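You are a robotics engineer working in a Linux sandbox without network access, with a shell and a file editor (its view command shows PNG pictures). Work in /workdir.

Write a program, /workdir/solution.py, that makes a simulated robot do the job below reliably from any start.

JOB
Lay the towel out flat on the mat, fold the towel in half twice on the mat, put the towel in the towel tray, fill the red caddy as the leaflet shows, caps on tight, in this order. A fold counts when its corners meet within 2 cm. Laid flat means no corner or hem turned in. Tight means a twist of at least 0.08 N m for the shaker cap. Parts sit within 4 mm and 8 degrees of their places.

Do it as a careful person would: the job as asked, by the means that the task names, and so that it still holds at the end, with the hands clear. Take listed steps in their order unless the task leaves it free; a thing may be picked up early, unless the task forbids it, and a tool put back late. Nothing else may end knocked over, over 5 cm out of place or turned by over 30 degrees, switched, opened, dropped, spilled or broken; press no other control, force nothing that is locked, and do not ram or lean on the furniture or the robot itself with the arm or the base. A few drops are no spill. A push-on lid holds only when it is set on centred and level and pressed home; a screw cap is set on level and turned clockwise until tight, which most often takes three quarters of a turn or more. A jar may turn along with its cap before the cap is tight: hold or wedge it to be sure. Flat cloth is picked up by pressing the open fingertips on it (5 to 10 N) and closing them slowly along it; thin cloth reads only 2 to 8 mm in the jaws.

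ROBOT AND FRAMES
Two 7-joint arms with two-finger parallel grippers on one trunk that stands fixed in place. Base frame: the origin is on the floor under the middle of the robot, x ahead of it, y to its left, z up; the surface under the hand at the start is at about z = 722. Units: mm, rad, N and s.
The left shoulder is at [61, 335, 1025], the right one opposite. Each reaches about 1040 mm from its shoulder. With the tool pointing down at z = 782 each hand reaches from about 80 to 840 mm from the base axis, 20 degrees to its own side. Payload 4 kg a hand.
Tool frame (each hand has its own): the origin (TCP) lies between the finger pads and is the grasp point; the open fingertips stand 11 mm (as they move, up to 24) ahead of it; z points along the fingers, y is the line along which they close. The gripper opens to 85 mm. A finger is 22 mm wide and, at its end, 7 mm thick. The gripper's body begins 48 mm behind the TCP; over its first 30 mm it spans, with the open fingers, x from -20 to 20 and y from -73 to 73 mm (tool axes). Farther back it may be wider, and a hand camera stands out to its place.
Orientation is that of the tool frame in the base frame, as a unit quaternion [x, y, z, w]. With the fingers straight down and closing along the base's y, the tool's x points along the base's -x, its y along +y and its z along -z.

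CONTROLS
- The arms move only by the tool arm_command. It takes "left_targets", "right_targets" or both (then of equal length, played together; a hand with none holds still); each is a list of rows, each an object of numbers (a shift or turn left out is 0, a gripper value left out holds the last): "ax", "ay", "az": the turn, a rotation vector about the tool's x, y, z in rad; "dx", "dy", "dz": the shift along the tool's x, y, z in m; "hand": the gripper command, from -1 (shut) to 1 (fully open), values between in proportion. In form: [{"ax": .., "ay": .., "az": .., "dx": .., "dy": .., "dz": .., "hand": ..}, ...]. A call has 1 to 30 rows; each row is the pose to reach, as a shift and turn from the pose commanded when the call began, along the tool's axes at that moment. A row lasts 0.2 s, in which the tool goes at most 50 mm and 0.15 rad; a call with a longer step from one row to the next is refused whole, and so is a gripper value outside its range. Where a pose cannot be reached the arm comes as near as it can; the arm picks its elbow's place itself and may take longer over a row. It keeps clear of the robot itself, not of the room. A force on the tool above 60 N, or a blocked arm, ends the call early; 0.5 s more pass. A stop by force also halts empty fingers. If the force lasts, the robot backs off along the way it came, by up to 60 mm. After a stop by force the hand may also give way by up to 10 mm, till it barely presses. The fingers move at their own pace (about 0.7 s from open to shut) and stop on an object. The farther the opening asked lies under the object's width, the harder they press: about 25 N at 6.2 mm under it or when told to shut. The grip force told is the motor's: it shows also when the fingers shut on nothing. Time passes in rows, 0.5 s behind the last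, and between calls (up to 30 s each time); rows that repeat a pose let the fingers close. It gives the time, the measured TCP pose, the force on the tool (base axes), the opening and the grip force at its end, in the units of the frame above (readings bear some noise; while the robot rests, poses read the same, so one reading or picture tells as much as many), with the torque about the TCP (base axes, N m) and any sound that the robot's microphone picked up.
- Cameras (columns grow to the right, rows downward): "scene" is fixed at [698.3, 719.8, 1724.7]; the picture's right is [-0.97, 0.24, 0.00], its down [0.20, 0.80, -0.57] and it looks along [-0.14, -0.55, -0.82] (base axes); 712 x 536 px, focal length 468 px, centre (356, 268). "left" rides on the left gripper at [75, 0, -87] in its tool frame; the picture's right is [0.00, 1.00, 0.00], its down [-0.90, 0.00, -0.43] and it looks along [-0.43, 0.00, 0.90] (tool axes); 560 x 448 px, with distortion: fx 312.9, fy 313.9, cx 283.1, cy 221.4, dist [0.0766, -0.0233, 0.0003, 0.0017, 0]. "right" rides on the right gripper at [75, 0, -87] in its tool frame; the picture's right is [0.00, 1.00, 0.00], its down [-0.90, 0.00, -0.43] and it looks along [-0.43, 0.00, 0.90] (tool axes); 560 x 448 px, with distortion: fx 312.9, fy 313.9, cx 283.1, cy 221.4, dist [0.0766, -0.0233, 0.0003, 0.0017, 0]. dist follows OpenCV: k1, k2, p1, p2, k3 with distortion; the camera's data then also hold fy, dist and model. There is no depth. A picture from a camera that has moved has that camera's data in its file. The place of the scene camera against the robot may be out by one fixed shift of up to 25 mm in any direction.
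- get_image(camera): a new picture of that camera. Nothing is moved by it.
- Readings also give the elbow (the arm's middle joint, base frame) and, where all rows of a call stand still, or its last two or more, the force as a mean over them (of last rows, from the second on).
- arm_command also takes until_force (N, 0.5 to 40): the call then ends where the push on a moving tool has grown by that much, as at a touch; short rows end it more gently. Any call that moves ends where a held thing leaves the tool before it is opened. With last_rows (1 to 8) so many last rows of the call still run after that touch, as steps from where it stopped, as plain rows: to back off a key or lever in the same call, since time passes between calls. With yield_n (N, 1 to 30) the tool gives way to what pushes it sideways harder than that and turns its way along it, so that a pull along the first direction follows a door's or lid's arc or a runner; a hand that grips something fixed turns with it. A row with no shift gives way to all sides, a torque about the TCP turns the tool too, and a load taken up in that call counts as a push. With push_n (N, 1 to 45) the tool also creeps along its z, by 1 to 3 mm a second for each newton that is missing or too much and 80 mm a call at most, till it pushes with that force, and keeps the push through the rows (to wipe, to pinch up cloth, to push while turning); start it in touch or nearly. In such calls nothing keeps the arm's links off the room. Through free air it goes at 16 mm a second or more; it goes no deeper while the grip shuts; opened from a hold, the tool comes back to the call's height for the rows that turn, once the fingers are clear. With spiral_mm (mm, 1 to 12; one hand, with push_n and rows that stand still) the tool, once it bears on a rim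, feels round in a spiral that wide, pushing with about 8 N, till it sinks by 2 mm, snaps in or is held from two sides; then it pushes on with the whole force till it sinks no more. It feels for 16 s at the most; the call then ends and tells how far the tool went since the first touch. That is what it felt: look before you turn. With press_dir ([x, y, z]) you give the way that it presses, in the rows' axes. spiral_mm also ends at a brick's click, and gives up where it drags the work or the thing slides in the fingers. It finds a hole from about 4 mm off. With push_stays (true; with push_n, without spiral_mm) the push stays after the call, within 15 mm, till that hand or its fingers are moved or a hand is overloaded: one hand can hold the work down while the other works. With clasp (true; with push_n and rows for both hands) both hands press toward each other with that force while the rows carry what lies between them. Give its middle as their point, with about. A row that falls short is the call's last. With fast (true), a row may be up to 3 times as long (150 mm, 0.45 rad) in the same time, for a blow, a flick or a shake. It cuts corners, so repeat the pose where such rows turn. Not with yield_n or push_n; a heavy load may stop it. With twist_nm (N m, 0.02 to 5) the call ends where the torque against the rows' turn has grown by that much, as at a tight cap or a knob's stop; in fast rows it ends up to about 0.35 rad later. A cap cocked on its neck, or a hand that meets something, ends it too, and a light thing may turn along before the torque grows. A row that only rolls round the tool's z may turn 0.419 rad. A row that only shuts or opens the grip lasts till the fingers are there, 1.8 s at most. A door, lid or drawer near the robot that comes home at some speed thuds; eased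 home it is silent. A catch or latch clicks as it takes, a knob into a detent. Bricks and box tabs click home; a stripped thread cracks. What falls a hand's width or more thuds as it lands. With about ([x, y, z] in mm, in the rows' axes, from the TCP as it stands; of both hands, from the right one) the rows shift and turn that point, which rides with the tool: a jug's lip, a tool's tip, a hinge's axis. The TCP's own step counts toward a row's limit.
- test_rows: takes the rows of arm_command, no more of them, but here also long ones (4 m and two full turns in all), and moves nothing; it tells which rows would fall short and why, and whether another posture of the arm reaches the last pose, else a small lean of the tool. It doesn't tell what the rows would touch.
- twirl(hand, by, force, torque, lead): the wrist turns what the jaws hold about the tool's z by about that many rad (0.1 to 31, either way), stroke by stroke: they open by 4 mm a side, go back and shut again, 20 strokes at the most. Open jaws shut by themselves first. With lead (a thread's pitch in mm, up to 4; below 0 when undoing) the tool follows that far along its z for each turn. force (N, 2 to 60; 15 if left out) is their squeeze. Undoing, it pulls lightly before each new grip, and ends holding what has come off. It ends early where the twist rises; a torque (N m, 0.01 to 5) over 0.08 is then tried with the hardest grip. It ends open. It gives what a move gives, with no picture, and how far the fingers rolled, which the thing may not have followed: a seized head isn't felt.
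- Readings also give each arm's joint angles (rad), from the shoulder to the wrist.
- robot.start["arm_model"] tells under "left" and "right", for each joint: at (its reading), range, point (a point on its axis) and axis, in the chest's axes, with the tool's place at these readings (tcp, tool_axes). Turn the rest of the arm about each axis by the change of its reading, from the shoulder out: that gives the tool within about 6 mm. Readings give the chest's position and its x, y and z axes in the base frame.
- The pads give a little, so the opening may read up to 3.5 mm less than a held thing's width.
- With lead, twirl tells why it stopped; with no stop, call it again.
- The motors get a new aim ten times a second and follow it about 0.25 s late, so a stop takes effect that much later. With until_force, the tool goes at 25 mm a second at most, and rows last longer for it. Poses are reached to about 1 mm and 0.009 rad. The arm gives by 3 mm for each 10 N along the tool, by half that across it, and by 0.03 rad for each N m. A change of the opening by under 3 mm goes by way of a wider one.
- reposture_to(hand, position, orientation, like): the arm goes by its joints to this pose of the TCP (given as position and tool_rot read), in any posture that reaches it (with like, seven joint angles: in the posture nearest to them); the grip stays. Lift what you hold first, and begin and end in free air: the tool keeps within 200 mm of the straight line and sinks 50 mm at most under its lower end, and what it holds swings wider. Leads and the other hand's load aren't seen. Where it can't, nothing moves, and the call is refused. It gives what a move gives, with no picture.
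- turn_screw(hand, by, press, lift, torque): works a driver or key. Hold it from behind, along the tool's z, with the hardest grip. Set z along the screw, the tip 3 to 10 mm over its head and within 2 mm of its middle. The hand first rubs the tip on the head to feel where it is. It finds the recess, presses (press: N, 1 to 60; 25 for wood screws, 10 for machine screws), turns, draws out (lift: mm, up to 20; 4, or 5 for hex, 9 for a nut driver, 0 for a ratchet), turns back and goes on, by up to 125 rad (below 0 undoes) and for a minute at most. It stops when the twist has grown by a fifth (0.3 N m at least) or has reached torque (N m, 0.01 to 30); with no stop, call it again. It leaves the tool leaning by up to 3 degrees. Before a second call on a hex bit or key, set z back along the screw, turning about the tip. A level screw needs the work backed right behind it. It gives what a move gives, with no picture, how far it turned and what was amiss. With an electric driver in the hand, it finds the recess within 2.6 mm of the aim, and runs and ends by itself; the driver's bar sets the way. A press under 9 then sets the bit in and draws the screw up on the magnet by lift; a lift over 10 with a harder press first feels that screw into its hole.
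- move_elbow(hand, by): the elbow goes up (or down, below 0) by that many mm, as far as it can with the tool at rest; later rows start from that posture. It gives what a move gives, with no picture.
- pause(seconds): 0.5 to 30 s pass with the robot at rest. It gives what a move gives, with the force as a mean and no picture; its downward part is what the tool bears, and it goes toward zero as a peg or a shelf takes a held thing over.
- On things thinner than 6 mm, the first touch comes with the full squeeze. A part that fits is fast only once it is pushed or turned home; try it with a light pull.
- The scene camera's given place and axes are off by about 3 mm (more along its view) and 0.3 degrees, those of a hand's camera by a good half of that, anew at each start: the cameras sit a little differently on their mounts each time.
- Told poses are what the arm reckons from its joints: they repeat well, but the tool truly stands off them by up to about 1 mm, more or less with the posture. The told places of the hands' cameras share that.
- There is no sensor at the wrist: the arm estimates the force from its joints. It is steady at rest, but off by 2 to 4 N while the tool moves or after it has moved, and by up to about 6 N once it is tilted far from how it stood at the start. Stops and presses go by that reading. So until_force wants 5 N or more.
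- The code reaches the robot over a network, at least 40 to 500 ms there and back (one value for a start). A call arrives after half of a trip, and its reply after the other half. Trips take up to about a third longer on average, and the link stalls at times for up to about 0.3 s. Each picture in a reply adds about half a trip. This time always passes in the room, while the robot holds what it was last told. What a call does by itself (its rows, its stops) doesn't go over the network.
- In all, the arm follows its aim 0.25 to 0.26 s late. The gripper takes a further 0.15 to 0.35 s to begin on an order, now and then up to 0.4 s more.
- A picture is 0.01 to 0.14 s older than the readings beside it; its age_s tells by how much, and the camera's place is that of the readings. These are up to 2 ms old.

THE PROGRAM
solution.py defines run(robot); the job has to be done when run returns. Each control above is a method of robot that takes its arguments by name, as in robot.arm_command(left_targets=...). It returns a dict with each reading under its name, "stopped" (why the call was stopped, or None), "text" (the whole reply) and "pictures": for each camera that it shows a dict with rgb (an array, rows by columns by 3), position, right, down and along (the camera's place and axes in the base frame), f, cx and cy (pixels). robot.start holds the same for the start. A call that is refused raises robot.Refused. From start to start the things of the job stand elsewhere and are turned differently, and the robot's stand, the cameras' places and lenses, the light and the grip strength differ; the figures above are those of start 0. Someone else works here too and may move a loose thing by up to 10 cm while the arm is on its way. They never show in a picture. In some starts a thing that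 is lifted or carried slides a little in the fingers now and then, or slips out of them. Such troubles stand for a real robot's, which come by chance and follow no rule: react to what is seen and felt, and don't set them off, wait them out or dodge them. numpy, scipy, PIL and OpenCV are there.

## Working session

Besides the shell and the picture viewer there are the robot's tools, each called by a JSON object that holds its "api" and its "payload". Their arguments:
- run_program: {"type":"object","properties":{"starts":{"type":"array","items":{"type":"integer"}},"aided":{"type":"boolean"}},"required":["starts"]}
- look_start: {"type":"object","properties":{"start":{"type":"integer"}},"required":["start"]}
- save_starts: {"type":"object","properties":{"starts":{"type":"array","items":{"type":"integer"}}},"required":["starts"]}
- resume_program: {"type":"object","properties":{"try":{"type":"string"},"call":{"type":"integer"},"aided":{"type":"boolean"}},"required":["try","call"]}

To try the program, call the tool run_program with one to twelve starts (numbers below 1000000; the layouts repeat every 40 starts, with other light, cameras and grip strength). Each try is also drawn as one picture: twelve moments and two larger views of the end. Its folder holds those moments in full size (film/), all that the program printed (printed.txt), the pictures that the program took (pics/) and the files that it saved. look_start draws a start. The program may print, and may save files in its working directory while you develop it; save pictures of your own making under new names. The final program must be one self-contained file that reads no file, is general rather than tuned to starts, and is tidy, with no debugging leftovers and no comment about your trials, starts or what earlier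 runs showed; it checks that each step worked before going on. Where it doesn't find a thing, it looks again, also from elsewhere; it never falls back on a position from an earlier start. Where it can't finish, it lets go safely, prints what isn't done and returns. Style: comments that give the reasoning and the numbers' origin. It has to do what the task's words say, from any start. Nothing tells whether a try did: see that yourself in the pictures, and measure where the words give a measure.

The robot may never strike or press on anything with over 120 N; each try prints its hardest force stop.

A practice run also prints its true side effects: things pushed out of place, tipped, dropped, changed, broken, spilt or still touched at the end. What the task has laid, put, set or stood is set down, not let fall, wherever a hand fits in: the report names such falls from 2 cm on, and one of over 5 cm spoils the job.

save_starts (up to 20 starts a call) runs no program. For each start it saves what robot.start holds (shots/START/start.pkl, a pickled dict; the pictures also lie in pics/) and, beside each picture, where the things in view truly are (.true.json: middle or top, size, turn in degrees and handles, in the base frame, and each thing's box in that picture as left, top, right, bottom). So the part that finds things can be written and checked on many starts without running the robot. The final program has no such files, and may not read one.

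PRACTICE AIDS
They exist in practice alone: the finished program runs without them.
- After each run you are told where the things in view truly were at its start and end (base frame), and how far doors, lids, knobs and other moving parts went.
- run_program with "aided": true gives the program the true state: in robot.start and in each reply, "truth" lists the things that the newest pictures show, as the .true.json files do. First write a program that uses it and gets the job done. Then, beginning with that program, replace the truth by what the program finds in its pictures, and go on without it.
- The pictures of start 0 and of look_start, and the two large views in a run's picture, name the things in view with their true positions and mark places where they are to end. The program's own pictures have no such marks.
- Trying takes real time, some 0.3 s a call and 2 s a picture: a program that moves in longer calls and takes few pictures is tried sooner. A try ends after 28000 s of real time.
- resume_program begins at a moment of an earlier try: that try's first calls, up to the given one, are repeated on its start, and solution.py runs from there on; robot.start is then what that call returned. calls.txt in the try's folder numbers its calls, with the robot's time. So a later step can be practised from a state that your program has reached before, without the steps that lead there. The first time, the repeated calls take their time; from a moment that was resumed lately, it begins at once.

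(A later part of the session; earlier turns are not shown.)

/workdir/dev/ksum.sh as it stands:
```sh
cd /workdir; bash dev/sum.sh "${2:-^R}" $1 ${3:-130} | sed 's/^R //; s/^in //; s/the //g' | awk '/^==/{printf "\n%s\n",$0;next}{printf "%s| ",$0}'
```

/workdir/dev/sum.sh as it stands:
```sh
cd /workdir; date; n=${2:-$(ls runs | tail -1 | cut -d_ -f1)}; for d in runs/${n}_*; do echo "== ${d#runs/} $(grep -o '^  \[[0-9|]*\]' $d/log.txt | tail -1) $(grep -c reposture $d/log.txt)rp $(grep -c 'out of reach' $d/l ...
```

{"api": "run_program", "payload": {"starts": [0,2,5,8,12,14,15,24,27,32,35,37], "aided": true}}

```text
start 0: the program ran to its end; ended at 815 s after 350 calls; force stops 0; side effects: none; picture: runs/121_start0/film.png
truly, at the start (base frame, mm): towel middle [850.0, 152.0, 740.0], its own corners [[795.0, 213.0, 723.0], [898.0, 227.0, 723.0], [889.0, 139.0, 754.0], [771.0, 48.0, 723.0]], 30% lying open; mat top [650.0, 5.0, 722.0], turned -90.0 degrees; tray top [560.0, -390.0, 724.0], turned -90.0 degrees; spill kit caddy middle [448.0, 384.0, 736.0], turned -92.0 degrees; absorber bottle middle [869.0, 449.0, 757.0], turned 42.0 degrees; eyewash bottle middle [611.0, 376.0, 757.0], turned 120.0 degrees; bag roll middle [719.0, 213.0, 757.0], turned 67.0 degrees; test strip tube middle [697.0, 548.0, 750.0], turned -3.0 degrees; hazard tape middle [697.0, 366.0, 729.0], turned 6.0 degrees; glove pack middle [549.0, 237.0, 752.0], turned -119.0 degrees; shaker cap middle [634.0, 449.0, 727.0], turned -110.0 degrees; dust cap middle [640.0, 544.0, 730.0], turned 150.0 degrees
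truly, at the end (base frame, mm): towel middle [601.0, -78.0, 726.0], its own corners [[402.0, -33.0, 729.0], [432.0, -237.0, 723.0], [798.0, -135.0, 735.0], [780.0, 26.0, 739.0]], 76% lying open; mat top [650.0, 5.0, 722.0], turned -90.0 degrees; tray top [560.0, -390.0, 724.0], turned -90.0 degrees; spill kit caddy middle [448.0, 384.0, 736.0], turned -92.0 degrees; absorber bottle middle [869.0, 449.0, 757.0], turned 42.0 degrees; eyewash bottle middle [611.0, 376.0, 757.0], turned 120.0 degrees; bag roll middle [719.0, 213.0, 757.0], turned 67.0 degrees; test strip tube middle [697.0, 548.0, 750.0], turned -3.0 degrees; hazard tape middle [697.0, 366.0, 729.0], turned 6.0 degrees; glove pack middle [549.0, 237.0, 752.0], turned -119.0 degrees; shaker cap middle [634.0, 449.0, 727.0], turned -110.0 degrees; dust cap middle [640.0, 544.0, 730.0], turned 150.0 degrees; towel tray middle [560.0, -390.0, 735.0], turned -90.0 degrees; lockout padlock middle [490.0, -743.0, 755.0], turned -8.0 degrees

start 2: the program ran to its end; ended at 778 s after 350 calls; force stops 0; side effects: none; picture: runs/121_start2/film.png
truly, at the start (base frame, mm): towel middle [736.0, 114.0, 740.0], its own corners [[707.0, 184.0, 723.0], [805.0, 159.0, 723.0], [786.0, 90.0, 751.0], [597.0, 21.0, 723.0]], 31% lying open; mat top [600.0, 5.0, 722.0], turned -90.0 degrees; tray top [510.0, -390.0, 724.0], turned -90.0 degrees; spill kit caddy middle [432.0, 390.0, 736.0], turned -83.0 degrees; absorber bottle middle [476.0, 579.0, 757.0], turned 100.0 degrees; eyewash bottle middle [507.0, 111.0, 759.0], turned -128.0 degrees; bag roll middle [850.0, 470.0, 755.0], turned 103.0 degrees; test strip tube middle [720.0, 394.0, 750.0], turned -26.0 degrees; hazard tape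 middle [573.0, 390.0, 729.0], turned 75.0 degrees; glove pack middle [659.0, 232.0, 752.0], turned -68.0 degrees; shaker cap middle [559.0, 254.0, 729.0], turned -70.0 degrees; dust cap middle [673.0, 297.0, 730.0], turned -138.0 degrees; towel tray middle [510.0, -390.0, 735.0], turned -90.0 degrees
truly, at the end (base frame, mm): towel middle [561.0, -97.0, 726.0], its own corners [[370.0, -180.0, 723.0], [386.0, 49.0, 730.0], [762.0, 38.0, 727.0], [679.0, -231.0, 724.0]], 91% lying open; mat top [600.0, 5.0, 722.0], turned -90.0 degrees; tray top [510.0, -390.0, 724.0], turned -90.0 degrees; spill kit caddy middle [432.0, 390.0, 736.0], turned -83.0 degrees; absorber bottle middle [476.0, 579.0, 757.0], turned 100.0 degrees; eyewash bottle middle [592.0, 518.0, 757.0], turned -82.0 degrees; bag roll middle [850.0, 470.0, 755.0], turned 103.0 degrees; test strip tube middle [720.0, 394.0, 750.0], turned -26.0 degrees; hazard tape middle [573.0, 390.0, 729.0], turned 75.0 degrees; glove pack middle [659.0, 232.0, 752.0], turned -68.0 degrees; shaker cap middle [559.0, 254.0, 729.0], turned -70.0 degrees; dust cap middle [673.0, 297.0, 730.0], turned -138.0 degrees; towel tray middle [510.0, -390.0, 735.0], turned -90.0 degrees; lockout padlock middle [440.0, -743.0, 755.0], turned -8.0 degrees; pocket lamp middle [523.0, -758.0, 753.0], turned -90.0 degrees

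start 5: the program ran to its end; ended at 765 s after 370 calls; force stops 0; side effects: none; picture: runs/121_start5/film.png
truly, at the start (base frame, mm): towel middle [595.0, 114.0, 741.0], its own corners [[552.0, 187.0, 723.0], [663.0, 151.0, 727.0], [628.0, 91.0, 757.0], [519.0, 10.0, 724.0]], 30% lying open; mat top [500.0, 5.0, 722.0], turned -90.0 degrees; tray top [410.0, -390.0, 724.0], turned -90.0 degrees; spill kit caddy middle [386.0, 458.0, 736.0], turned -82.0 degrees; absorber bottle middle [752.0, 504.0, 757.0], turned 18.0 degrees; eyewash bottle middle [578.0, 367.0, 757.0], turned 81.0 degrees; bag roll middle [462.0, 120.0, 757.0], turned 66.0 degrees; test strip tube middle [747.0, 283.0, 750.0], turned -43.0 degrees; hazard tape middle [413.0, 207.0, 731.0], turned 70.0 degrees; glove pack middle [542.0, 467.0, 750.0], turned 147.0 degrees; shaker cap middle [622.0, 287.0, 727.0], turned 141.0 degrees; dust cap middle [328.0, 186.0, 732.0], turned 71.0 degrees; towel tray middle [410.0, -390.0, 735.0], turned -90.0 degrees
truly, at the end (base frame, mm): towel middle [316.0, 116.0, 744.0], its own corners [[242.0, 0.0, 726.0], [361.0, 80.0, 723.0], [299.0, 224.0, 741.0], [311.0, 152.0, 733.0]], 19% lying open; mat top [500.0, 5.0, 722.0], turned -90.0 degrees; tray top [410.0, -390.0, 724.0], turned -90.0 degrees; spill kit caddy middle [386.0, 458.0, 736.0], turned -82.0 degrees; absorber bottle middle [752.0, 504.0, 757.0], turned 18.0 degrees; eyewash bottle middle [578.0, 367.0, 757.0], turned 81.0 degrees; bag roll middle [657.0, 444.0, 755.0], turned 89.0 degrees; test strip tube middle [747.0, 283.0, 750.0], turned -43.0 degrees; hazard tape middle [413.0, 207.0, 731.0], turned 70.0 degrees; glove pack middle [542.0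, 467.0, 750.0], turned 147.0 degrees; shaker cap middle [622.0, 287.0, 727.0], turned 141.0 degrees; towel tray middle [410.0, -390.0, 735.0], turned -90.0 degrees; leaflet middle [732.0, -434.0, 804.0], turned -90.0 degrees; pocket lamp middle [423.0, -758.0, 753.0], turned -90.0 degrees; lockout padlock middle [340.0, -743.0, 755.0], turned -8.0 degrees

start 8: the program ran to its end; ended at 745 s after 435 calls; force stops 0; side effects: none; picture: runs/121_start8/film.png
truly, at the start (base frame, mm): towel middle [707.0, 120.0, 743.0], its own corners [[637.0, 171.0, 723.0], [759.0, 177.0, 723.0], [725.0, 103.0, 771.0], [643.0, 32.0, 723.0]], 27% lying open; mat top [600.0, 5.0, 722.0], turned -90.0 degrees; tray top [510.0, -390.0, 724.0], turned -90.0 degrees; spill kit caddy middle [493.0, 280.0, 738.0], turned 107.0 degrees; absorber bottle middle [648.0, 116.0, 759.0], turned 13.0 degrees; eyewash bottle middle [399.0, 482.0, 757.0], turned -16.0 degrees; bag roll middle [566.0, 510.0, 755.0], turned -110.0 degrees; test strip tube middle [759.0, 331.0, 750.0], turned 179.0 degrees; hazard tape middle [484.0, 473.0, 729.0], turned 1.0 degrees; glove pack middle [814.0, 524.0, 750.0], turned -176.0 degrees; shaker cap middle [678.0, 409.0, 727.0], turned 36.0 degrees; dust cap middle [680.0, 299.0, 730.0], turned 86.0 degrees; towel tray middle [510.0, -390.0, 735.0], turned -90.0 degrees
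truly, at the end (base frame, mm): towel middle [675.0, -159.0, 732.0], its own corners [[755.0, 16.0, 738.0], [760.0, -119.0, 737.0], [489.0, -215.0, 723.0], [641.0, -251.0, 730.0]], 31% lying open; mat top [600.0, 5.0, 722.0], turned -90.0 degrees; tray top [510.0, -390.0, 724.0], turned -90.0 degrees; spill kit caddy middle [493.0, 280.0, 738.0], turned 107.0 degrees; absorber bottle middle [680.0, 535.0, 757.0], turned 43.0 degrees; eyewash bottle middle [399.0, 482.0, 757.0], turned -16.0 degrees; bag roll middle [566.0, 510.0, 755.0], turned -110.0 degrees; test strip tube middle [759.0, 331.0, 750.0], turned 179.0 degrees; hazard tape middle [484.0, 473.0, 729.0], turned 1.0 degrees; glove pack middle [814.0, 524.0, 750.0], turned -176.0 degrees; shaker cap middle [678.0, 409.0, 727.0], turned 36.0 degrees; dust cap middle [680.0, 299.0, 730.0], turned 86.0 degrees; towel tray middle [510.0, -390.0, 735.0], turned -90.0 degrees; lockout padlock middle [440.0, -743.0, 755.0], turned -8.0 degrees

start 12: the program ran to its end; ended at 767 s after 375 calls; force stops 0; side effects: none; picture: runs/121_start12/film.png
truly, at the start (base frame, mm): towel middle [789.0, 171.0, 741.0], its own corners [[741.0, 218.0, 723.0], [851.0, 226.0, 723.0], [806.0, 141.0, 767.0], [688.0, 43.0, 723.0]], 31% lying open; mat top [650.0, 5.0, 722.0], turned -90.0 degrees; tray top [560.0, -390.0, 724.0], turned -90.0 degrees; spill kit caddy middle [457.0, 374.0, 736.0], turned -100.0 degrees; absorber bottle middle [725.0, 388.0, 757.0], turned -107.0 degrees; eyewash bottle middle [537.0, 205.0, 759.0], turned -154.0 degrees; bag roll middle [622.0, 500.0, 755.0], turned 24.0 degrees; test strip tube middle [682.0, 187.0, 752.0], turned 175.0 degrees; hazard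 tape middle [546.0, 108.0, 731.0], turned -89.0 degrees; glove pack middle [743.0, 451.0, 750.0], turned 99.0 degrees; shaker cap middle [741.0, 576.0, 727.0], turned -10.0 degrees; dust cap middle [607.0, 346.0, 730.0], turned 155.0 degrees; towel tray middle [560.0, -390.0, 735.0], turned -90.0 degrees
truly, at the end (base frame, mm): towel middle [690.0, -175.0, 736.0], its own corners [[737.0, -23.0, 723.0], [792.0, -185.0, 723.0], [543.0, -206.0, 723.0], [613.0, -241.0, 727.0]], 30% lying open; mat top [650.0, 5.0, 722.0], turned -90.0 degrees; tray top [560.0, -390.0, 724.0], turned -90.0 degrees; spill kit caddy middle [457.0, 374.0, 736.0], turned -100.0 degrees; absorber bottle middle [725.0, 388.0, 757.0], turned -107.0 degrees; eyewash bottle middle [537.0, 205.0, 759.0], turned -154.0 degrees; bag roll middle [622.0, 500.0, 755.0], turned 24.0 degrees; test strip tube middle [637.0, 235.0, 752.0], turned 175.0 degrees; hazard tape middle [532.0, 533.0, 729.0], turned -51.0 degrees; glove pack middle [743.0, 451.0, 750.0], turned 99.0 degrees; shaker cap middle [741.0, 576.0, 727.0], turned -10.0 degrees; dust cap middle [607.0, 346.0, 730.0], turned 155.0 degrees; towel tray middle [560.0, -390.0, 735.0], turned -90.0 degrees; lockout padlock middle [490.0, -743.0, 755.0], turned -8.0 degrees

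start 14: the program ran to its end; ended at 861 s after 436 calls; force stops 0; side effects: none; picture: runs/121_start14/film.png
truly, at the start (base frame, mm): towel middle [747.0, 207.0, 740.0], its own corners [[707.0, 252.0, 723.0], [811.0, 253.0, 731.0], [778.0, 194.0, 752.0], [642.0, 101.0, 723.0]], 27% lying open; mat top [600.0, 105.0, 722.0], turned -90.0 degrees; tray top [510.0, -290.0, 724.0], turned -90.0 degrees; spill kit caddy middle [508.0, 307.0, 738.0], turned -141.0 degrees; absorber bottle middle [627.0, 465.0, 757.0], turned 61.0 degrees; eyewash bottle middle [379.0, 590.0, 757.0], turned -78.0 degrees; bag roll middle [663.0, 271.0, 757.0], turned 88.0 degrees; test strip tube middle [369.0, 405.0, 750.0], turned 119.0 degrees; hazard tape middle [855.0, 511.0, 729.0], turned 47.0 degrees; glove pack middle [807.0, 383.0, 751.0], turned 74.0 degrees; shaker cap middle [686.0, 383.0, 727.0], turned -13.0 degrees; dust cap middle [678.0, 568.0, 730.0], turned 23.0 degrees
truly, at the end (base frame, mm): towel middle [531.0, -7.0, 726.0], its own corners [[415.0, 138.0, 723.0], [443.0, -156.0, 723.0], [483.0, -171.0, 721.0], [425.0, 116.0, 723.0]], 52% lying open; mat top [600.0, 105.0, 722.0], turned -90.0 degrees; tray top [510.0, -290.0, 724.0], turned -90.0 degrees; spill kit caddy middle [508.0, 307.0, 738.0], turned -141.0 degrees; absorber bottle middle [627.0, 465.0, 757.0], turned 61.0 degrees; eyewash bottle middle [379.0, 590.0, 757.0], turned -78.0 degrees; bag roll middle [663.0, 271.0, 757.0], turned 88.0 degrees; test strip tube middle [369.0, 405.0, 750.0], turned 119.0 degrees; hazard tape middle [855.0, 511.0, 729.0], turned 47.0 degrees; glove pack middle [807.0, 383.0, 751.0], turned 74.0 degrees; shaker cap middle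 [686.0, 383.0, 727.0], turned -13.0 degrees; dust cap middle [678.0, 568.0, 730.0], turned 23.0 degrees; towel tray middle [510.0, -290.0, 735.0], turned -90.0 degrees; lockout padlock middle [440.0, -643.0, 755.0], turned -8.0 degrees; pocket lamp middle [523.0, -658.0, 753.0], turned -90.0 degrees

start 15: the program ran to its end; ended at 902 s after 459 calls; force stops 0; side effects: none; picture: runs/121_start15/film.png
truly, at the start (base frame, mm): towel middle [757.0, 184.0, 739.0], its own corners [[708.0, 230.0, 723.0], [809.0, 265.0, 740.0], [766.0, 155.0, 761.0], [701.0, 78.0, 724.0]], 30% lying open; mat top [550.0, 5.0, 722.0], turned -90.0 degrees; tray top [460.0, -390.0, 724.0], turned -90.0 degrees; spill kit caddy middle [391.0, 263.0, 738.0], turned -118.0 degrees; absorber bottle middle [318.0, 455.0, 757.0], turned 167.0 degrees; eyewash bottle middle [619.0, 525.0, 757.0], turned 35.0 degrees; bag roll middle [615.0, 420.0, 755.0], turned 70.0 degrees; test strip tube middle [659.0, 324.0, 750.0], turned 139.0 degrees; hazard tape middle [374.0, 541.0, 729.0], turned -27.0 degrees; glove pack middle [679.0, 394.0, 750.0], turned -155.0 degrees; shaker cap middle [630.0, 120.0, 729.0], turned 27.0 degrees; dust cap middle [519.0, 343.0, 730.0], turned -110.0 degrees
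truly, at the end (base frame, mm): towel middle [455.0, -399.0, 728.0], its own corners [[361.0, -327.0, 727.0], [361.0, -329.0, 725.0], [354.0, -343.0, 725.0], [356.0, -338.0, 729.0]], 26% lying open; mat top [550.0, 5.0, 722.0], turned -90.0 degrees; tray top [460.0, -390.0, 724.0], turned -90.0 degrees; spill kit caddy middle [391.0, 263.0, 738.0], turned -118.0 degrees; absorber bottle middle [318.0, 455.0, 757.0], turned 167.0 degrees; eyewash bottle middle [619.0, 525.0, 757.0], turned 35.0 degrees; bag roll middle [615.0, 420.0, 755.0], turned 70.0 degrees; test strip tube middle [659.0, 324.0, 750.0], turned 139.0 degrees; hazard tape middle [374.0, 541.0, 729.0], turned -27.0 degrees; glove pack middle [679.0, 394.0, 750.0], turned -155.0 degrees; shaker cap middle [512.0, 493.0, 727.0], turned 53.0 degrees; dust cap middle [519.0, 343.0, 730.0], turned -110.0 degrees; towel tray middle [460.0, -390.0, 735.0], turned -90.0 degrees; lockout padlock middle [390.0, -743.0, 755.0], turned -8.0 degrees; pocket lamp middle [473.0, -758.0, 753.0], turned -90.0 degrees

start 24: the program ran to its end; ended at 748 s after 374 calls; force stops 0; side effects: none; picture: runs/121_start24/film.png
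truly, at the start (base frame, mm): towel middle [758.0, 115.0, 739.0], its own corners [[712.0, 168.0, 723.0], [818.0, 176.0, 723.0], [766.0, 98.0, 757.0], [669.0, 10.0, 723.0]], 28% lying open; mat top [600.0, 5.0, 722.0], turned -90.0 degrees; tray top [510.0, -390.0, 724.0], turned -90.0 degrees; spill kit caddy middle [414.0, 347.0, 737.0], turned 106.0 degrees; absorber bottle middle [542.0, 449.0, 757.0], turned -119.0 degrees; eyewash bottle middle [777.0, 526.0, 757.0], turned 100.0 degrees; bag roll middle [617.0, 437.0, 755.0], turned 111.0 degrees; test strip tube middle [541.0, 123.0, 752.0], turned -173.0 degrees; hazard tape middle [418.0, 507.0, 729.0], turned -179.0 degrees; glove pack middle [690.0, 287.0, 751.0], turned -58.0 degrees; shaker cap middle [569.0, 289.0, 727.0], turned 137.0 degrees; dust cap middle [672.0, 396.0, 730.0], turned -12.0 degrees; towel tray middle [510.0, -390.0, 735.0], turned -90.0 degrees
truly, at the end (base frame, mm): towel middle [620.0, -127.0, 733.0], its own corners [[594.0, -128.0, 723.0], [411.0, -164.0, 732.0], [749.0, -204.0, 723.0], [725.0, 54.0, 727.0]], 39% lying open; mat top [600.0, 5.0, 722.0], turned -90.0 degrees; tray top [510.0, -390.0, 724.0], turned -90.0 degrees; spill kit caddy middle [414.0, 347.0, 737.0], turned 106.0 degrees; absorber bottle middle [542.0, 449.0, 757.0], turned -119.0 degrees; eyewash bottle middle [777.0, 526.0, 757.0], turned 100.0 degrees; bag roll middle [617.0, 437.0, 755.0], turned 111.0 degrees; test strip tube middle [610.0, 538.0, 750.0], turned -130.0 degrees; hazard tape middle [418.0, 507.0, 729.0], turned -179.0 degrees; glove pack middle [690.0, 287.0, 751.0], turned -58.0 degrees; shaker cap middle [569.0, 289.0, 727.0], turned 137.0 degrees; dust cap middle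 [672.0, 396.0, 730.0], turned -12.0 degrees; towel tray middle [510.0, -390.0, 735.0], turned -90.0 degrees; lockout padlock middle [440.0, -743.0, 755.0], turned -8.0 degrees

start 27: the program ran to its end; ended at 743 s after 391 calls; force stops 0; side effects: none; picture: runs/121_start27/film.png
truly, at the start (base frame, mm): towel middle [759.0, 213.0, 743.0], its own corners [[723.0, 287.0, 723.0], [833.0, 239.0, 723.0], [804.0, 195.0, 749.0], [634.0, 169.0, 740.0]], 28% lying open; mat top [600.0, 55.0, 722.0], turned -90.0 degrees; tray top [510.0, -340.0, 724.0], turned -90.0 degrees; spill kit caddy middle [387.0, 336.0, 738.0], turned 90.0 degrees; absorber bottle middle [779.0, 584.0, 757.0], turned 101.0 degrees; eyewash bottle middle [840.0, 465.0, 757.0], turned 101.0 degrees; bag roll middle [564.0, 255.0, 757.0], turned -23.0 degrees; test strip tube middle [667.0, 469.0, 750.0], turned -145.0 degrees; hazard tape middle [541.0, 432.0, 729.0], turned 31.0 degrees; glove pack middle [646.0, 187.0, 752.0], turned -90.0 degrees; shaker cap middle [657.0, 344.0, 727.0], turned 66.0 degrees; dust cap middle [501.0, 572.0, 730.0], turned -160.0 degrees; towel tray middle [510.0, -340.0, 735.0], turned -90.0 degrees
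truly, at the end (base frame, mm): towel middle [614.0, -60.0, 727.0], its own corners [[743.0, 71.0, 735.0], [786.0, -146.0, 735.0], [422.0, -192.0, 733.0], [436.0, 98.0, 723.0]], 82% lying open; mat top [600.0, 55.0, 722.0], turned -90.0 degrees; tray top [510.0, -340.0, 724.0], turned -90.0 degrees; spill kit caddy middle [387.0, 336.0, 738.0], turned 90.0 degrees; absorber bottle middle [779.0, 584.0, 757.0], turned 101.0 degrees; eyewash bottle middle [840.0, 465.0, 757.0], turned 101.0 degrees; bag roll middle [564.0, 255.0, 757.0], turned -23.0 degrees; test strip tube middle [667.0, 469.0, 750.0], turned -145.0 degrees; hazard tape middle [541.0, 432.0, 729.0], turned 31.0 degrees; glove pack middle [623.0, 568.0, 750.0], turned -67.0 degrees; shaker cap middle [657.0, 344.0, 727.0], turned 66.0 degrees; dust cap middle [501.0, 572.0, 730.0], turned -160.0 degrees; towel tray middle [510.0, -340.0, 735.0], turned -90.0 degrees; lockout padlock middle [440.0, -693.0, 755.0], turned -8.0 degrees; pocket lamp middle [523.0, -708.0, 753.0], turned -90.0 degrees

start 32: the program ran to its end; ended at 798 s after 424 calls; force stops 0; side effects: none; picture: runs/121_start32/film.png
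truly, at the start (base frame, mm): towel middle [856.0, 262.0, 741.0], its own corners [[813.0, 313.0, 723.0], [918.0, 324.0, 723.0], [889.0, 218.0, 759.0], [730.0, 187.0, 723.0]], 29% lying open; mat top [650.0, 105.0, 722.0], turned -90.0 degrees; tray top [560.0, -290.0, 724.0], turned -90.0 degrees; spill kit caddy middle [458.0, 593.0, 736.0], turned -79.0 degrees; absorber bottle middle [689.0, 655.0, 757.0], turned 165.0 degrees; eyewash bottle middle [644.0, 386.0, 757.0], turned 165.0 degrees; bag roll middle [672.0, 552.0, 755.0], turned -104.0 degrees; test strip tube middle [492.0, 385.0, 750.0], turned 87.0 degrees; hazard tape middle [779.0, 336.0, 731.0], turned -10.0 degrees; glove pack middle [429.0, 436.0, 750.0], turned -140.0 degrees; shaker cap middle [546.0, 347.0, 729.0], turned 37.0 degrees; dust cap middle [678.0, 440.0, 730.0], turned -178.0 degrees
truly, at the end (base frame, mm): towel middle [630.0, -50.0, 741.0], its own corners [[648.0, 48.0, 737.0], [609.0, -82.0, 730.0], [684.0, 14.0, 739.0], [562.0, 6.0, 726.0]], 22% lying open; mat top [650.0, 105.0, 722.0], turned -90.0 degrees; tray top [560.0, -290.0, 724.0], turned -90.0 degrees; spill kit caddy middle [458.0, 593.0, 736.0], turned -79.0 degrees; absorber bottle middle [689.0, 655.0, 757.0], turned 165.0 degrees; eyewash bottle middle [644.0, 386.0, 757.0], turned 165.0 degrees; bag roll middle [672.0, 552.0, 755.0], turned -104.0 degrees; test strip tube middle [492.0, 385.0, 750.0], turned 87.0 degrees; hazard tape middle [779.0, 336.0, 731.0], turned -10.0 degrees; glove pack middle [429.0, 436.0, 750.0], turned -140.0 degrees; shaker cap middle [546.0, 347.0, 729.0], turned 37.0 degrees; dust cap middle [678.0, 440.0, 730.0], turned -178.0 degrees; towel tray middle [560.0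, -290.0, 735.0], turned -90.0 degrees; lockout padlock middle [490.0, -643.0, 755.0], turned -8.0 degrees

start 35: the program ran to its end; ended at 903 s after 361 calls; force stops 0; side effects: none; picture: runs/121_start35/film.png
truly, at the start (base frame, mm): towel middle [714.0, 218.0, 739.0], its own corners [[658.0, 269.0, 723.0], [765.0, 276.0, 723.0], [767.0, 192.0, 744.0], [653.0, 113.0, 724.0]], 30% lying open; mat top [500.0, 55.0, 722.0], turned -90.0 degrees; tray top [410.0, -340.0, 724.0], turned -90.0 degrees; spill kit caddy middle [347.0, 424.0, 736.0], turned -84.0 degrees; absorber bottle middle [493.0, 377.0, 757.0], turned -34.0 degrees; eyewash bottle middle [533.0, 576.0, 757.0], turned -127.0 degrees; bag roll middle [297.0, 594.0, 755.0], turned -149.0 degrees; test strip tube middle [635.0, 210.0, 752.0], turned -132.0 degrees; hazard tape middle [669.0, 469.0, 729.0], turned -90.0 degrees; glove pack middle [307.0, 164.0, 752.0], turned -46.0 degrees; shaker cap middle [581.0, 447.0, 727.0], turned -53.0 degrees; dust cap middle [471.0, 523.0, 730.0], turned 96.0 degrees; towel tray middle [410.0, -340.0, 735.0], turned -90.0 degrees
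truly, at the end (base frame, mm): towel middle [569.0, -47.0, 731.0], its own corners [[703.0, -106.0, 759.0], [719.0, 59.0, 723.0], [396.0, -45.0, 725.0], [397.0, -166.0, 736.0]], 56% lying open; mat top [500.0, 55.0, 722.0], turned -90.0 degrees; tray top [410.0, -340.0, 724.0], turned -90.0 degrees; spill kit caddy middle [347.0, 424.0, 736.0], turned -84.0 degrees; absorber bottle middle [493.0, 377.0, 757.0], turned -34.0 degrees; eyewash bottle middle [533.0, 576.0, 757.0], turned -127.0 degrees; bag roll middle [297.0, 594.0, 755.0], turned -149.0 degrees; test strip tube middle [633.0, 212.0, 752.0], turned -132.0 degrees; hazard tape middle [669.0, 469.0, 729.0], turned -90.0 degrees; glove pack middle [583.0, 565.0, 750.0], turned -66.0 degrees; shaker cap middle [581.0, 447.0, 727.0], turned -53.0 degrees; dust cap middle [471.0, 523.0, 730.0], turned 96.0 degrees; towel tray middle [410.0, -340.0, 735.0], turned -90.0 degrees; pocket lamp middle [423.0, -708.0, 753.0], turned -90.0 degrees; lockout padlock middle [340.0, -693.0, 755.0], turned -8.0 degrees

start 37: the program ran to its end; ended at 743 s after 367 calls; force stops 0; side effects: none; picture: runs/121_start37/film.png
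truly, at the start (base frame, mm): towel middle [705.0, 156.0, 745.0], its own corners [[648.0, 194.0, 723.0], [764.0, 213.0, 730.0], [735.0, 164.0, 738.0], [670.0, 24.0, 723.0]], 24% lying open; mat top [600.0, 5.0, 722.0], turned -90.0 degrees; tray top [510.0, -390.0, 724.0], turned -90.0 degrees; spill kit caddy middle [543.0, 226.0, 738.0], turned 86.0 degrees; absorber bottle middle [547.0, 432.0, 757.0], turned 50.0 degrees; eyewash bottle middle [452.0, 505.0, 757.0], turned 133.0 degrees; bag roll middle [760.0, 92.0, 757.0], turned -54.0 degrees; test strip tube middle [744.0, 431.0, 750.0], turned 175.0 degrees; hazard tape middle [825.0, 363.0, 729.0], turned 54.0 degrees; glove pack middle [716.0, 321.0, 750.0], turned 166.0 degrees; shaker cap middle [390.0, 311.0, 727.0], turned 28.0 degrees; dust cap middle [695.0, 507.0, 730.0], turned -91.0 degrees; towel tray middle [510.0, -390.0, 735.0], turned -90.0 degrees
truly, at the end (base frame, mm): towel middle [590.0, -109.0, 728.0], its own corners [[455.0, -284.0, 726.0], [401.0, -19.0, 739.0], [762.0, 23.0, 726.0], [721.0, -149.0, 731.0]], 74% lying open; mat top [600.0, 5.0, 722.0], turned -90.0 degrees; tray top [510.0, -390.0, 724.0], turned -90.0 degrees; spill kit caddy middle [543.0, 226.0, 738.0], turned 86.0 degrees; absorber bottle middle [547.0, 432.0, 757.0], turned 50.0 degrees; eyewash bottle middle [452.0, 505.0, 757.0], turned 133.0 degrees; bag roll middle [591.0, 534.0, 755.0], turned -8.0 degrees; test strip tube middle [744.0, 431.0, 750.0], turned 175.0 degrees; hazard tape middle [825.0, 363.0, 729.0], turned 54.0 degrees; glove pack middle [716.0, 321.0, 750.0], turned 166.0 degrees; shaker cap middle [390.0, 311.0, 727.0], turned 28.0 degrees; dust cap middle [695.0, 507.0, 730.0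], turned -91.0 degrees; towel tray middle [510.0, -390.0, 735.0], turned -90.0 degrees; lockout padlock middle [440.0, -743.0, 755.0], turned -8.0 degrees; pocket lamp middle [523.0, -758.0, 753.0], turned -90.0 degrees
```

```bash
cd /workdir; bash dev/ksum.sh 121 '^[RKF] ' 200
```

```text
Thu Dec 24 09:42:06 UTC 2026| 
== 121_start0   [815|1697] 0rp 0oor
F flat [398,377,277,296] [7,4] 0.923 0.96 13 err [2,2,4,3]| F flat [377,390,296,290] [10,3] 0.933 0.97 19 err [2,3,8,2]| F flat [386,399,279,299] [28,5] 0.934 0.97 18 err [4,2,1,30]| F flat [393,392,292,290] [5,7] 0.949 0.99 12 err [5,2,1,6]| F flat [390,393,286,294] [5,9] 0.943 0.98 10 err [5,5,4,5]| F flat [304,377,304,287] [17,7] 0.822 0.86 31 err [5,4,14,33]| F flat [373,386,295,287] [24,10] 0.908 0.94 24 err [4,5,3,28]| ! towel doesn't lie flat| F flat [366,392,273,297] [15,8] 0.897 0.93 17 err [28,6,2,6]| F flat [388,394,292,289] [6,5] 0.946 0.98 9 err [5,4,0,2]| FLAT @1270| ! arms stopped short with towel| F flat [392,363,209,258] [13,7] 0.732 0.76 26 err [49,3,27,24]| ! towel doesn't lie flat| ! Not done: towel isn't folded in its tray; hazard tape isn't in its place; absorber bottle isn't in its place; eyewash bottle isn't in its place; bag roll isn't in its place; th| 
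== 121_start12   [767|1636] 0rp 0oor
! fingers missed hazard tape| F flat [384,390,280,296] [9,3] 0.927 0.96 19 err [11,7,2,2]| F flat [387,394,291,292] [3,5] 0.947 0.98 12 err [5,4,6,3]| FLAT @694| m4 pairs [6,0] [6,-2]| shut [[-22,-18,-22,-28],[-114,-116,123,119]] top 28 [4.0,3.6]| down [[-34,-26,-17,-28],[92,112,127,115]] top 21 [4.0,3.6]| m29 S42 [[7,24],[15,39],[5,26]] dz 3| m32 S30 [[13,19],[17,24],[7,7]] dz 4| STOWED @963| F flat [360,342,263,209] [14,35] 0.672 0.71 34 err [2,104,59,35]| ! towel doesn't lie flat| F flat [290,227,164,78] [26,21] 0.267 0.3 46 err [79,59,21,43]| ! towel doesn't lie flat| ! Not done: hazard tape isn't in its place; absorber bottle isn't in its place; eyewash bottle isn't in its place; bag roll isn't in its place; glove pack isn't in its place; the| 
== 121_start14   [861|1840] 0rp 0oor
F flat [374,391,290,289] [8,2] 0.925 0.97 11 err [4,2,6,12]| F flat [385,395,291,286] [2,4] 0.935 1.0 9 err [0,3,4,3]| F flat [392,394,291,291] [4,5] 0.951 1.0 7 err [2,3,4,4]| FLAT @618| m14 pairs [9,22] [-32,20]| ! corners of first fold don't meet| F flat [399,303,263,246] [23,11] 0.726 0.76 32 err [7,7,32,18]| ! towel doesn't lie flat| F flat [313,307,283,206] [55,23] 0.568 0.6 36 err [9,91,133,46]| ! towel doesn't lie flat| F flat [345,396,246,174] [12,4] 0.644 0.68 32 err [86,2,8,31]| F flat [377,396,288,285] [3,17] 0.917 0.97 16 err [18,8,4,7]| F flat [391,393,289,292] [4,4] 0.948 0.99 9 err [4,4,5,4]| FLAT @1768| m25 pairs [10,-22] [40,-15]| ! corners of first fold don't meet| ! Not done: towel isn't folded in its tray; hazard tape isn't in its place; absorber bottle isn't in its place; eyewash bottle isn't in its place; bag roll isn't in its place; th| 
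== 121_start15   [902|2054] 0rp 0oor
F flat [383,387,286,291] [5,4] 0.925 0.97 9 err [2,5,4,8]| F flat [390,394,290,289] [2,3] 0.947 1.0 9 err [2,3,3,4]| FLAT @433| m22 pairs [1,3] [-13,2]| ! corners of first fold don't meet| F flat [388,387,287,291] [6,3] 0.934 0.98 12 err [2,3,3,8]| FLAT @1178| m3 pairs [6,-5] [6,-5]| shut [[-25,-23,-19,-25],[-113,-116,117,120]] top 29 [4.4,4.4]| down [[-22,-20,-16,-23],[110,120,121,121]] top 17 [4.4,4.0]| m11 S12 [[2,10],[6,10],[-1,10]] dz 6| m17 S12 [[5,11],[7,9],[-1,7]] dz 6| STOWED @1444| F flat [371,392,227,296] [16,9] 0.833 0.87 26 err [12,2,2,5]| F flat [388,395,291,291] [4,6] 0.947 1.0 8 err [3,1,3,4]| FLAT @1793| m6 pairs [8,5] [4,4]| shut [[-19,-15,-23,-29],[-121,-118,119,112]] top 28 [4.0,3.6]| down [[-24,-17,-18,-22],[115,123,126,118]] top 21 [4.0,3.6]| m13 S13 [[7,9],[6,12],[1,3]] dz 4| m13 S18 [[7,14],[7,16],[2,5]] dz 4| STOWED @2050| ! Not done: hazard tape isn't in its place; absorber bottle isn't in its place; eyewash bottle isn't in its place; bag roll isn't in its place; glove pack isn't in its place; the| 
== 121_start2   [777|1669] 1rp 2oor
F flat [349,329,226,300] [19,16] 0.738 0.77 34 err [12,26,41,47]| ! towel doesn't lie flat| F flat [370,392,261,284] [25,8] 0.872 0.91 29 err [25,8,5,9]| F flat [384,393,290,291] [7,22] 0.935 0.97 15 err [10,1,7,39]| F flat [394,392,289,292] [4,5] 0.951 0.99 10 err [5,4,7,4]| FLAT @853| m4 pairs [11,5] [1,6]| shut [[-19,-19,-7,-15],[-117,-114,126,115]] top 23 [4.0,3.6]| down [[-18,-5,13,-2],[116,129,135,116]] top 19 [3.6,3.2]| m35 S37 [[13,13],[32,19],[17,-1]] dz 5| ! corners of second fold don't meet| F flat [372,385,261,300] [6,9] 0.878 0.91 22 err [2,14,13,3]| F flat [387,393,287,293] [8,6] 0.939 0.98 15 err [7,11,7,3]| F flat [391,359,297,271] [15,20] 0.872 0.91 25 err [38,10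,7,47]| ! towel doesn't lie flat| ! Not done: towel isn't folded in its tray; hazard tape isn't in its place; absorber bottle isn't in its place; eyewash bottle isn't in its place; bag roll isn't in its place; th| 
== 121_start24   [748|1648] 0rp 0oor
F flat [373,388,283,293] [32,3] 0.899 0.93 34 err [1,3,4,63]| F flat [389,392,292,295] [5,4] 0.953 1.0 14 err [5,3,6,3]| FLAT @434| m1 pairs [5,-3] [1,0]| shut [[-19,-20,-20,-26],[-117,-118,114,116]] top 28 [4.8,4.3]| down [[-25,-20,-19,-25],[105,122,119,117]] top 20 [4.3,4.3]| m10 S18 [[5,17],[6,14],[0,11]] dz 3| m25 S34 [[5,16],[6,15],[-16,-11]] dz 2| STOWED @700| F flat [330,404,233,270] [15,25] 0.752 0.79 27 err [36,5,13,75]| F flat [385,395,289,291] [3,6] 0.943 0.98 11 err [5,2,7,2]| F flat [390,394,291,288] [4,12] 0.939 0.98 16 err [5,3,3,10]| F flat [398,394,291,293] [4,3] 0.96 0.99 9 err [3,3,5,4]| FLAT @1188| m23 pairs [9,-15] [108,17]| ! corners of first fold don't meet| F flat [371,217,215,371] [19,25] 0.358 0.39 44 err [108,9,9,36]| ! towel doesn't lie flat| ! Not done: hazard tape isn't in its place; absorber bottle isn't in its place; eyewash bottle isn't in its place; bag roll isn't in its place; glove pack isn't in its place; the| 
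== 121_start27   [743|1602] 0rp 0oor
! towel's third corner isn't in view| F flat [388,389,287,292] [25,4] 0.927 0.96 20 err [4,2,4,33]| F flat [392,396,292,290] [3,7] 0.951 0.99 14 err [0,7,3,4]| FLAT @914| m5 pairs [3,-3] [6,-13]| shut [[-17,-12,-14,-24],[-111,-124,128,116]] top 25 [9.2,4.4]| shut [[-19,-13,-23,-29],[-96,-118,111,101]] top 25 [4.4,3.7]| down [[-20,-27,-21,-26],[97,119,120,116]] top 23 [3.9,3.7]| m11 S22 [[-6,21],[0,22],[-6,18]] dz 3| m10 S22 [[5,18],[13,18],[11,15]] dz 6| STOWED @1229| F flat [333,357,255,305] [13,8] 0.792 0.82 31 err [25,46,11,4]| ! towel doesn't lie flat| ! Not done: hazard tape isn't in its place; absorber bottle isn't in its place; eyewash bottle isn't in its place; bag roll isn't in its place; glove pack isn't in its place; the| 
== 121_start32   [798|1863] 1rp 0oor
F flat [387,385,282,296] [8,3] 0.926 0.96 18 err [2,3,10,7]| F flat [396,392,293,289] [4,11] 0.951 0.99 16 err [2,6,3,0]| F flat [395,395,292,294] [2,4] 0.964 1.0 7 err [2,3,2,4]| FLAT @818| m4 pairs [5,-1] [5,-1]| shut [[-19,-15,-21,-26],[-116,-118,120,120]] top 27 [4.0,4.4]| down [[-27,-20,-19,-26],[102,119,121,118]] top 20 [4.0,4.0]| m12 S20 [[6,17],[8,18],[1,15]] dz 2| m15 S17 [[7,15],[7,15],[0,7]] dz 5| STOWED @1095| ! hands didn't get to opposite corners| ! Not done: hazard tape isn't in its place; absorber bottle isn't in its place; eyewash bottle isn't in its place; bag roll isn't in its place; glove pack isn't in its place; the| 
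== 121_start35   [903|1760] 0rp 0oor
K scan 4 of 8 {'hazar': (209,0,0)}| K scan 5 of 8 | K scan 5 of 8 | ! right hand can't reach towel at [470.  59. 724.]| F flat [395,384,267,302] [12,5] 0.919 0.94 24 err [7,4,9,42]| F flat [391,392,287,294] [31,4] 0.939 0.96 14 err [7,2,9,66]| F flat [394,390,295,289] [32,5] 0.94 0.98 11 err [7,3,7,67]| ! towel's edge is turned in too far| F flat [327,324,176,212] [14,10] 0.536 0.56 41 err [38,27,78,15]| ! towel doesn't lie flat| ! Not done: towel isn't folded in its tray; hazard tape isn't in its place; absorber bottle isn't in its place; eyewash bottle isn't in its place; bag roll isn't in its place; th| 
== 121_start37   [743|1539] 0rp 0oor
K scan 7 of 8 | ! right hand doesn't hold towel| ! left hand doesn't hold towel| ! left hand doesn't hold towel| F flat [340,332,294,289] [20,7] 0.812 0.85 26 err [5,6,45,75]| ! towel doesn't lie flat| F flat [312,280,184,148] [18,16] 0.424 0.44 37 err [32,27,54,4]| ! towel doesn't lie flat| F flat [370,303,224,294] [25,23] 0.701 0.74 33 err [9,30,39,21]| ! towel doesn't lie flat| ! Not done: towel isn't folded in its tray; hazard tape isn't in its place; absorber bottle isn't in its place; eyewash bottle isn't in its place; bag roll isn't in its place; th| 
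== 121_start5   [765|1765] 0rp 0oor
F flat [389,384,286,290] [3,3] 0.929 0.96 10 err [3,4,7,5]| F flat [392,395,289,291] [3,3] 0.951 0.99 7 err [2,2,2,5]| FLAT @461| m5 pairs [6,-5] [3,-7]| shut [[-13,-9,-20,-26],[-121,-131,115,119]] top 24 [4.4,4.4]| down [[-37,-26,-11,-18],[98,132,123,122]] top 19 [4.4,4.0]| m37 S36 [[11,33],[26,24],[19,23]] dz 5| ! corners of second fold don't meet| F flat [347,317,226,207] [26,24] 0.598 0.63 35 err [13,109,59,58]| ! towel doesn't lie flat| F flat [433,187,215,433] [12,23] 0.432 0.47 40 err [27,15,25,104]| ! towel doesn't lie flat| F flat [126,78,187,264] [24,33] 0.169 0.19 84 err [31,73,31,87]| ! towel doesn't lie flat| ! Not done: towel isn't folded in its tray; hazard tape isn't in its place; absorber bottle isn't in its place; eyewash bottle isn't in its place; bag roll isn't in its place; th| 
== 121_start8   [745|1779] 0rp 0oor
F flat [382,389,262,296] [13,4] 0.894 0.94 36 err [21,3,3,1]| F flat [388,393,291,290] [3,4] 0.947 1.0 8 err [2,3,4,3]| FLAT @566| m9 pairs [8,7] [2,9]| shut [[-16,-14,-18,-25],[-122,-115,126,117]] top 26 [4.8,4.0]| down [[-20,-12,-6,-19],[114,121,136,118]] top 27 [4.4,4.0]| m32 S26 [[7,7],[14,22],[1,5]] dz 0| ! corners of second fold don't meet| F flat [386,378,256,227] [14,31] 0.77 0.81 25 err [13,69,12,11]| ! left hand doesn't hold towel| F flat [340,220,206,340] [25,26] 0.286 0.31 46 err [31,101,42,93]| ! towel doesn't lie flat| ! Not done: towel isn't folded in its tray; hazard tape isn't in its place; absorber bottle isn't in its place; eyewash bottle isn't in its place; bag roll isn't in its place; th| 
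```

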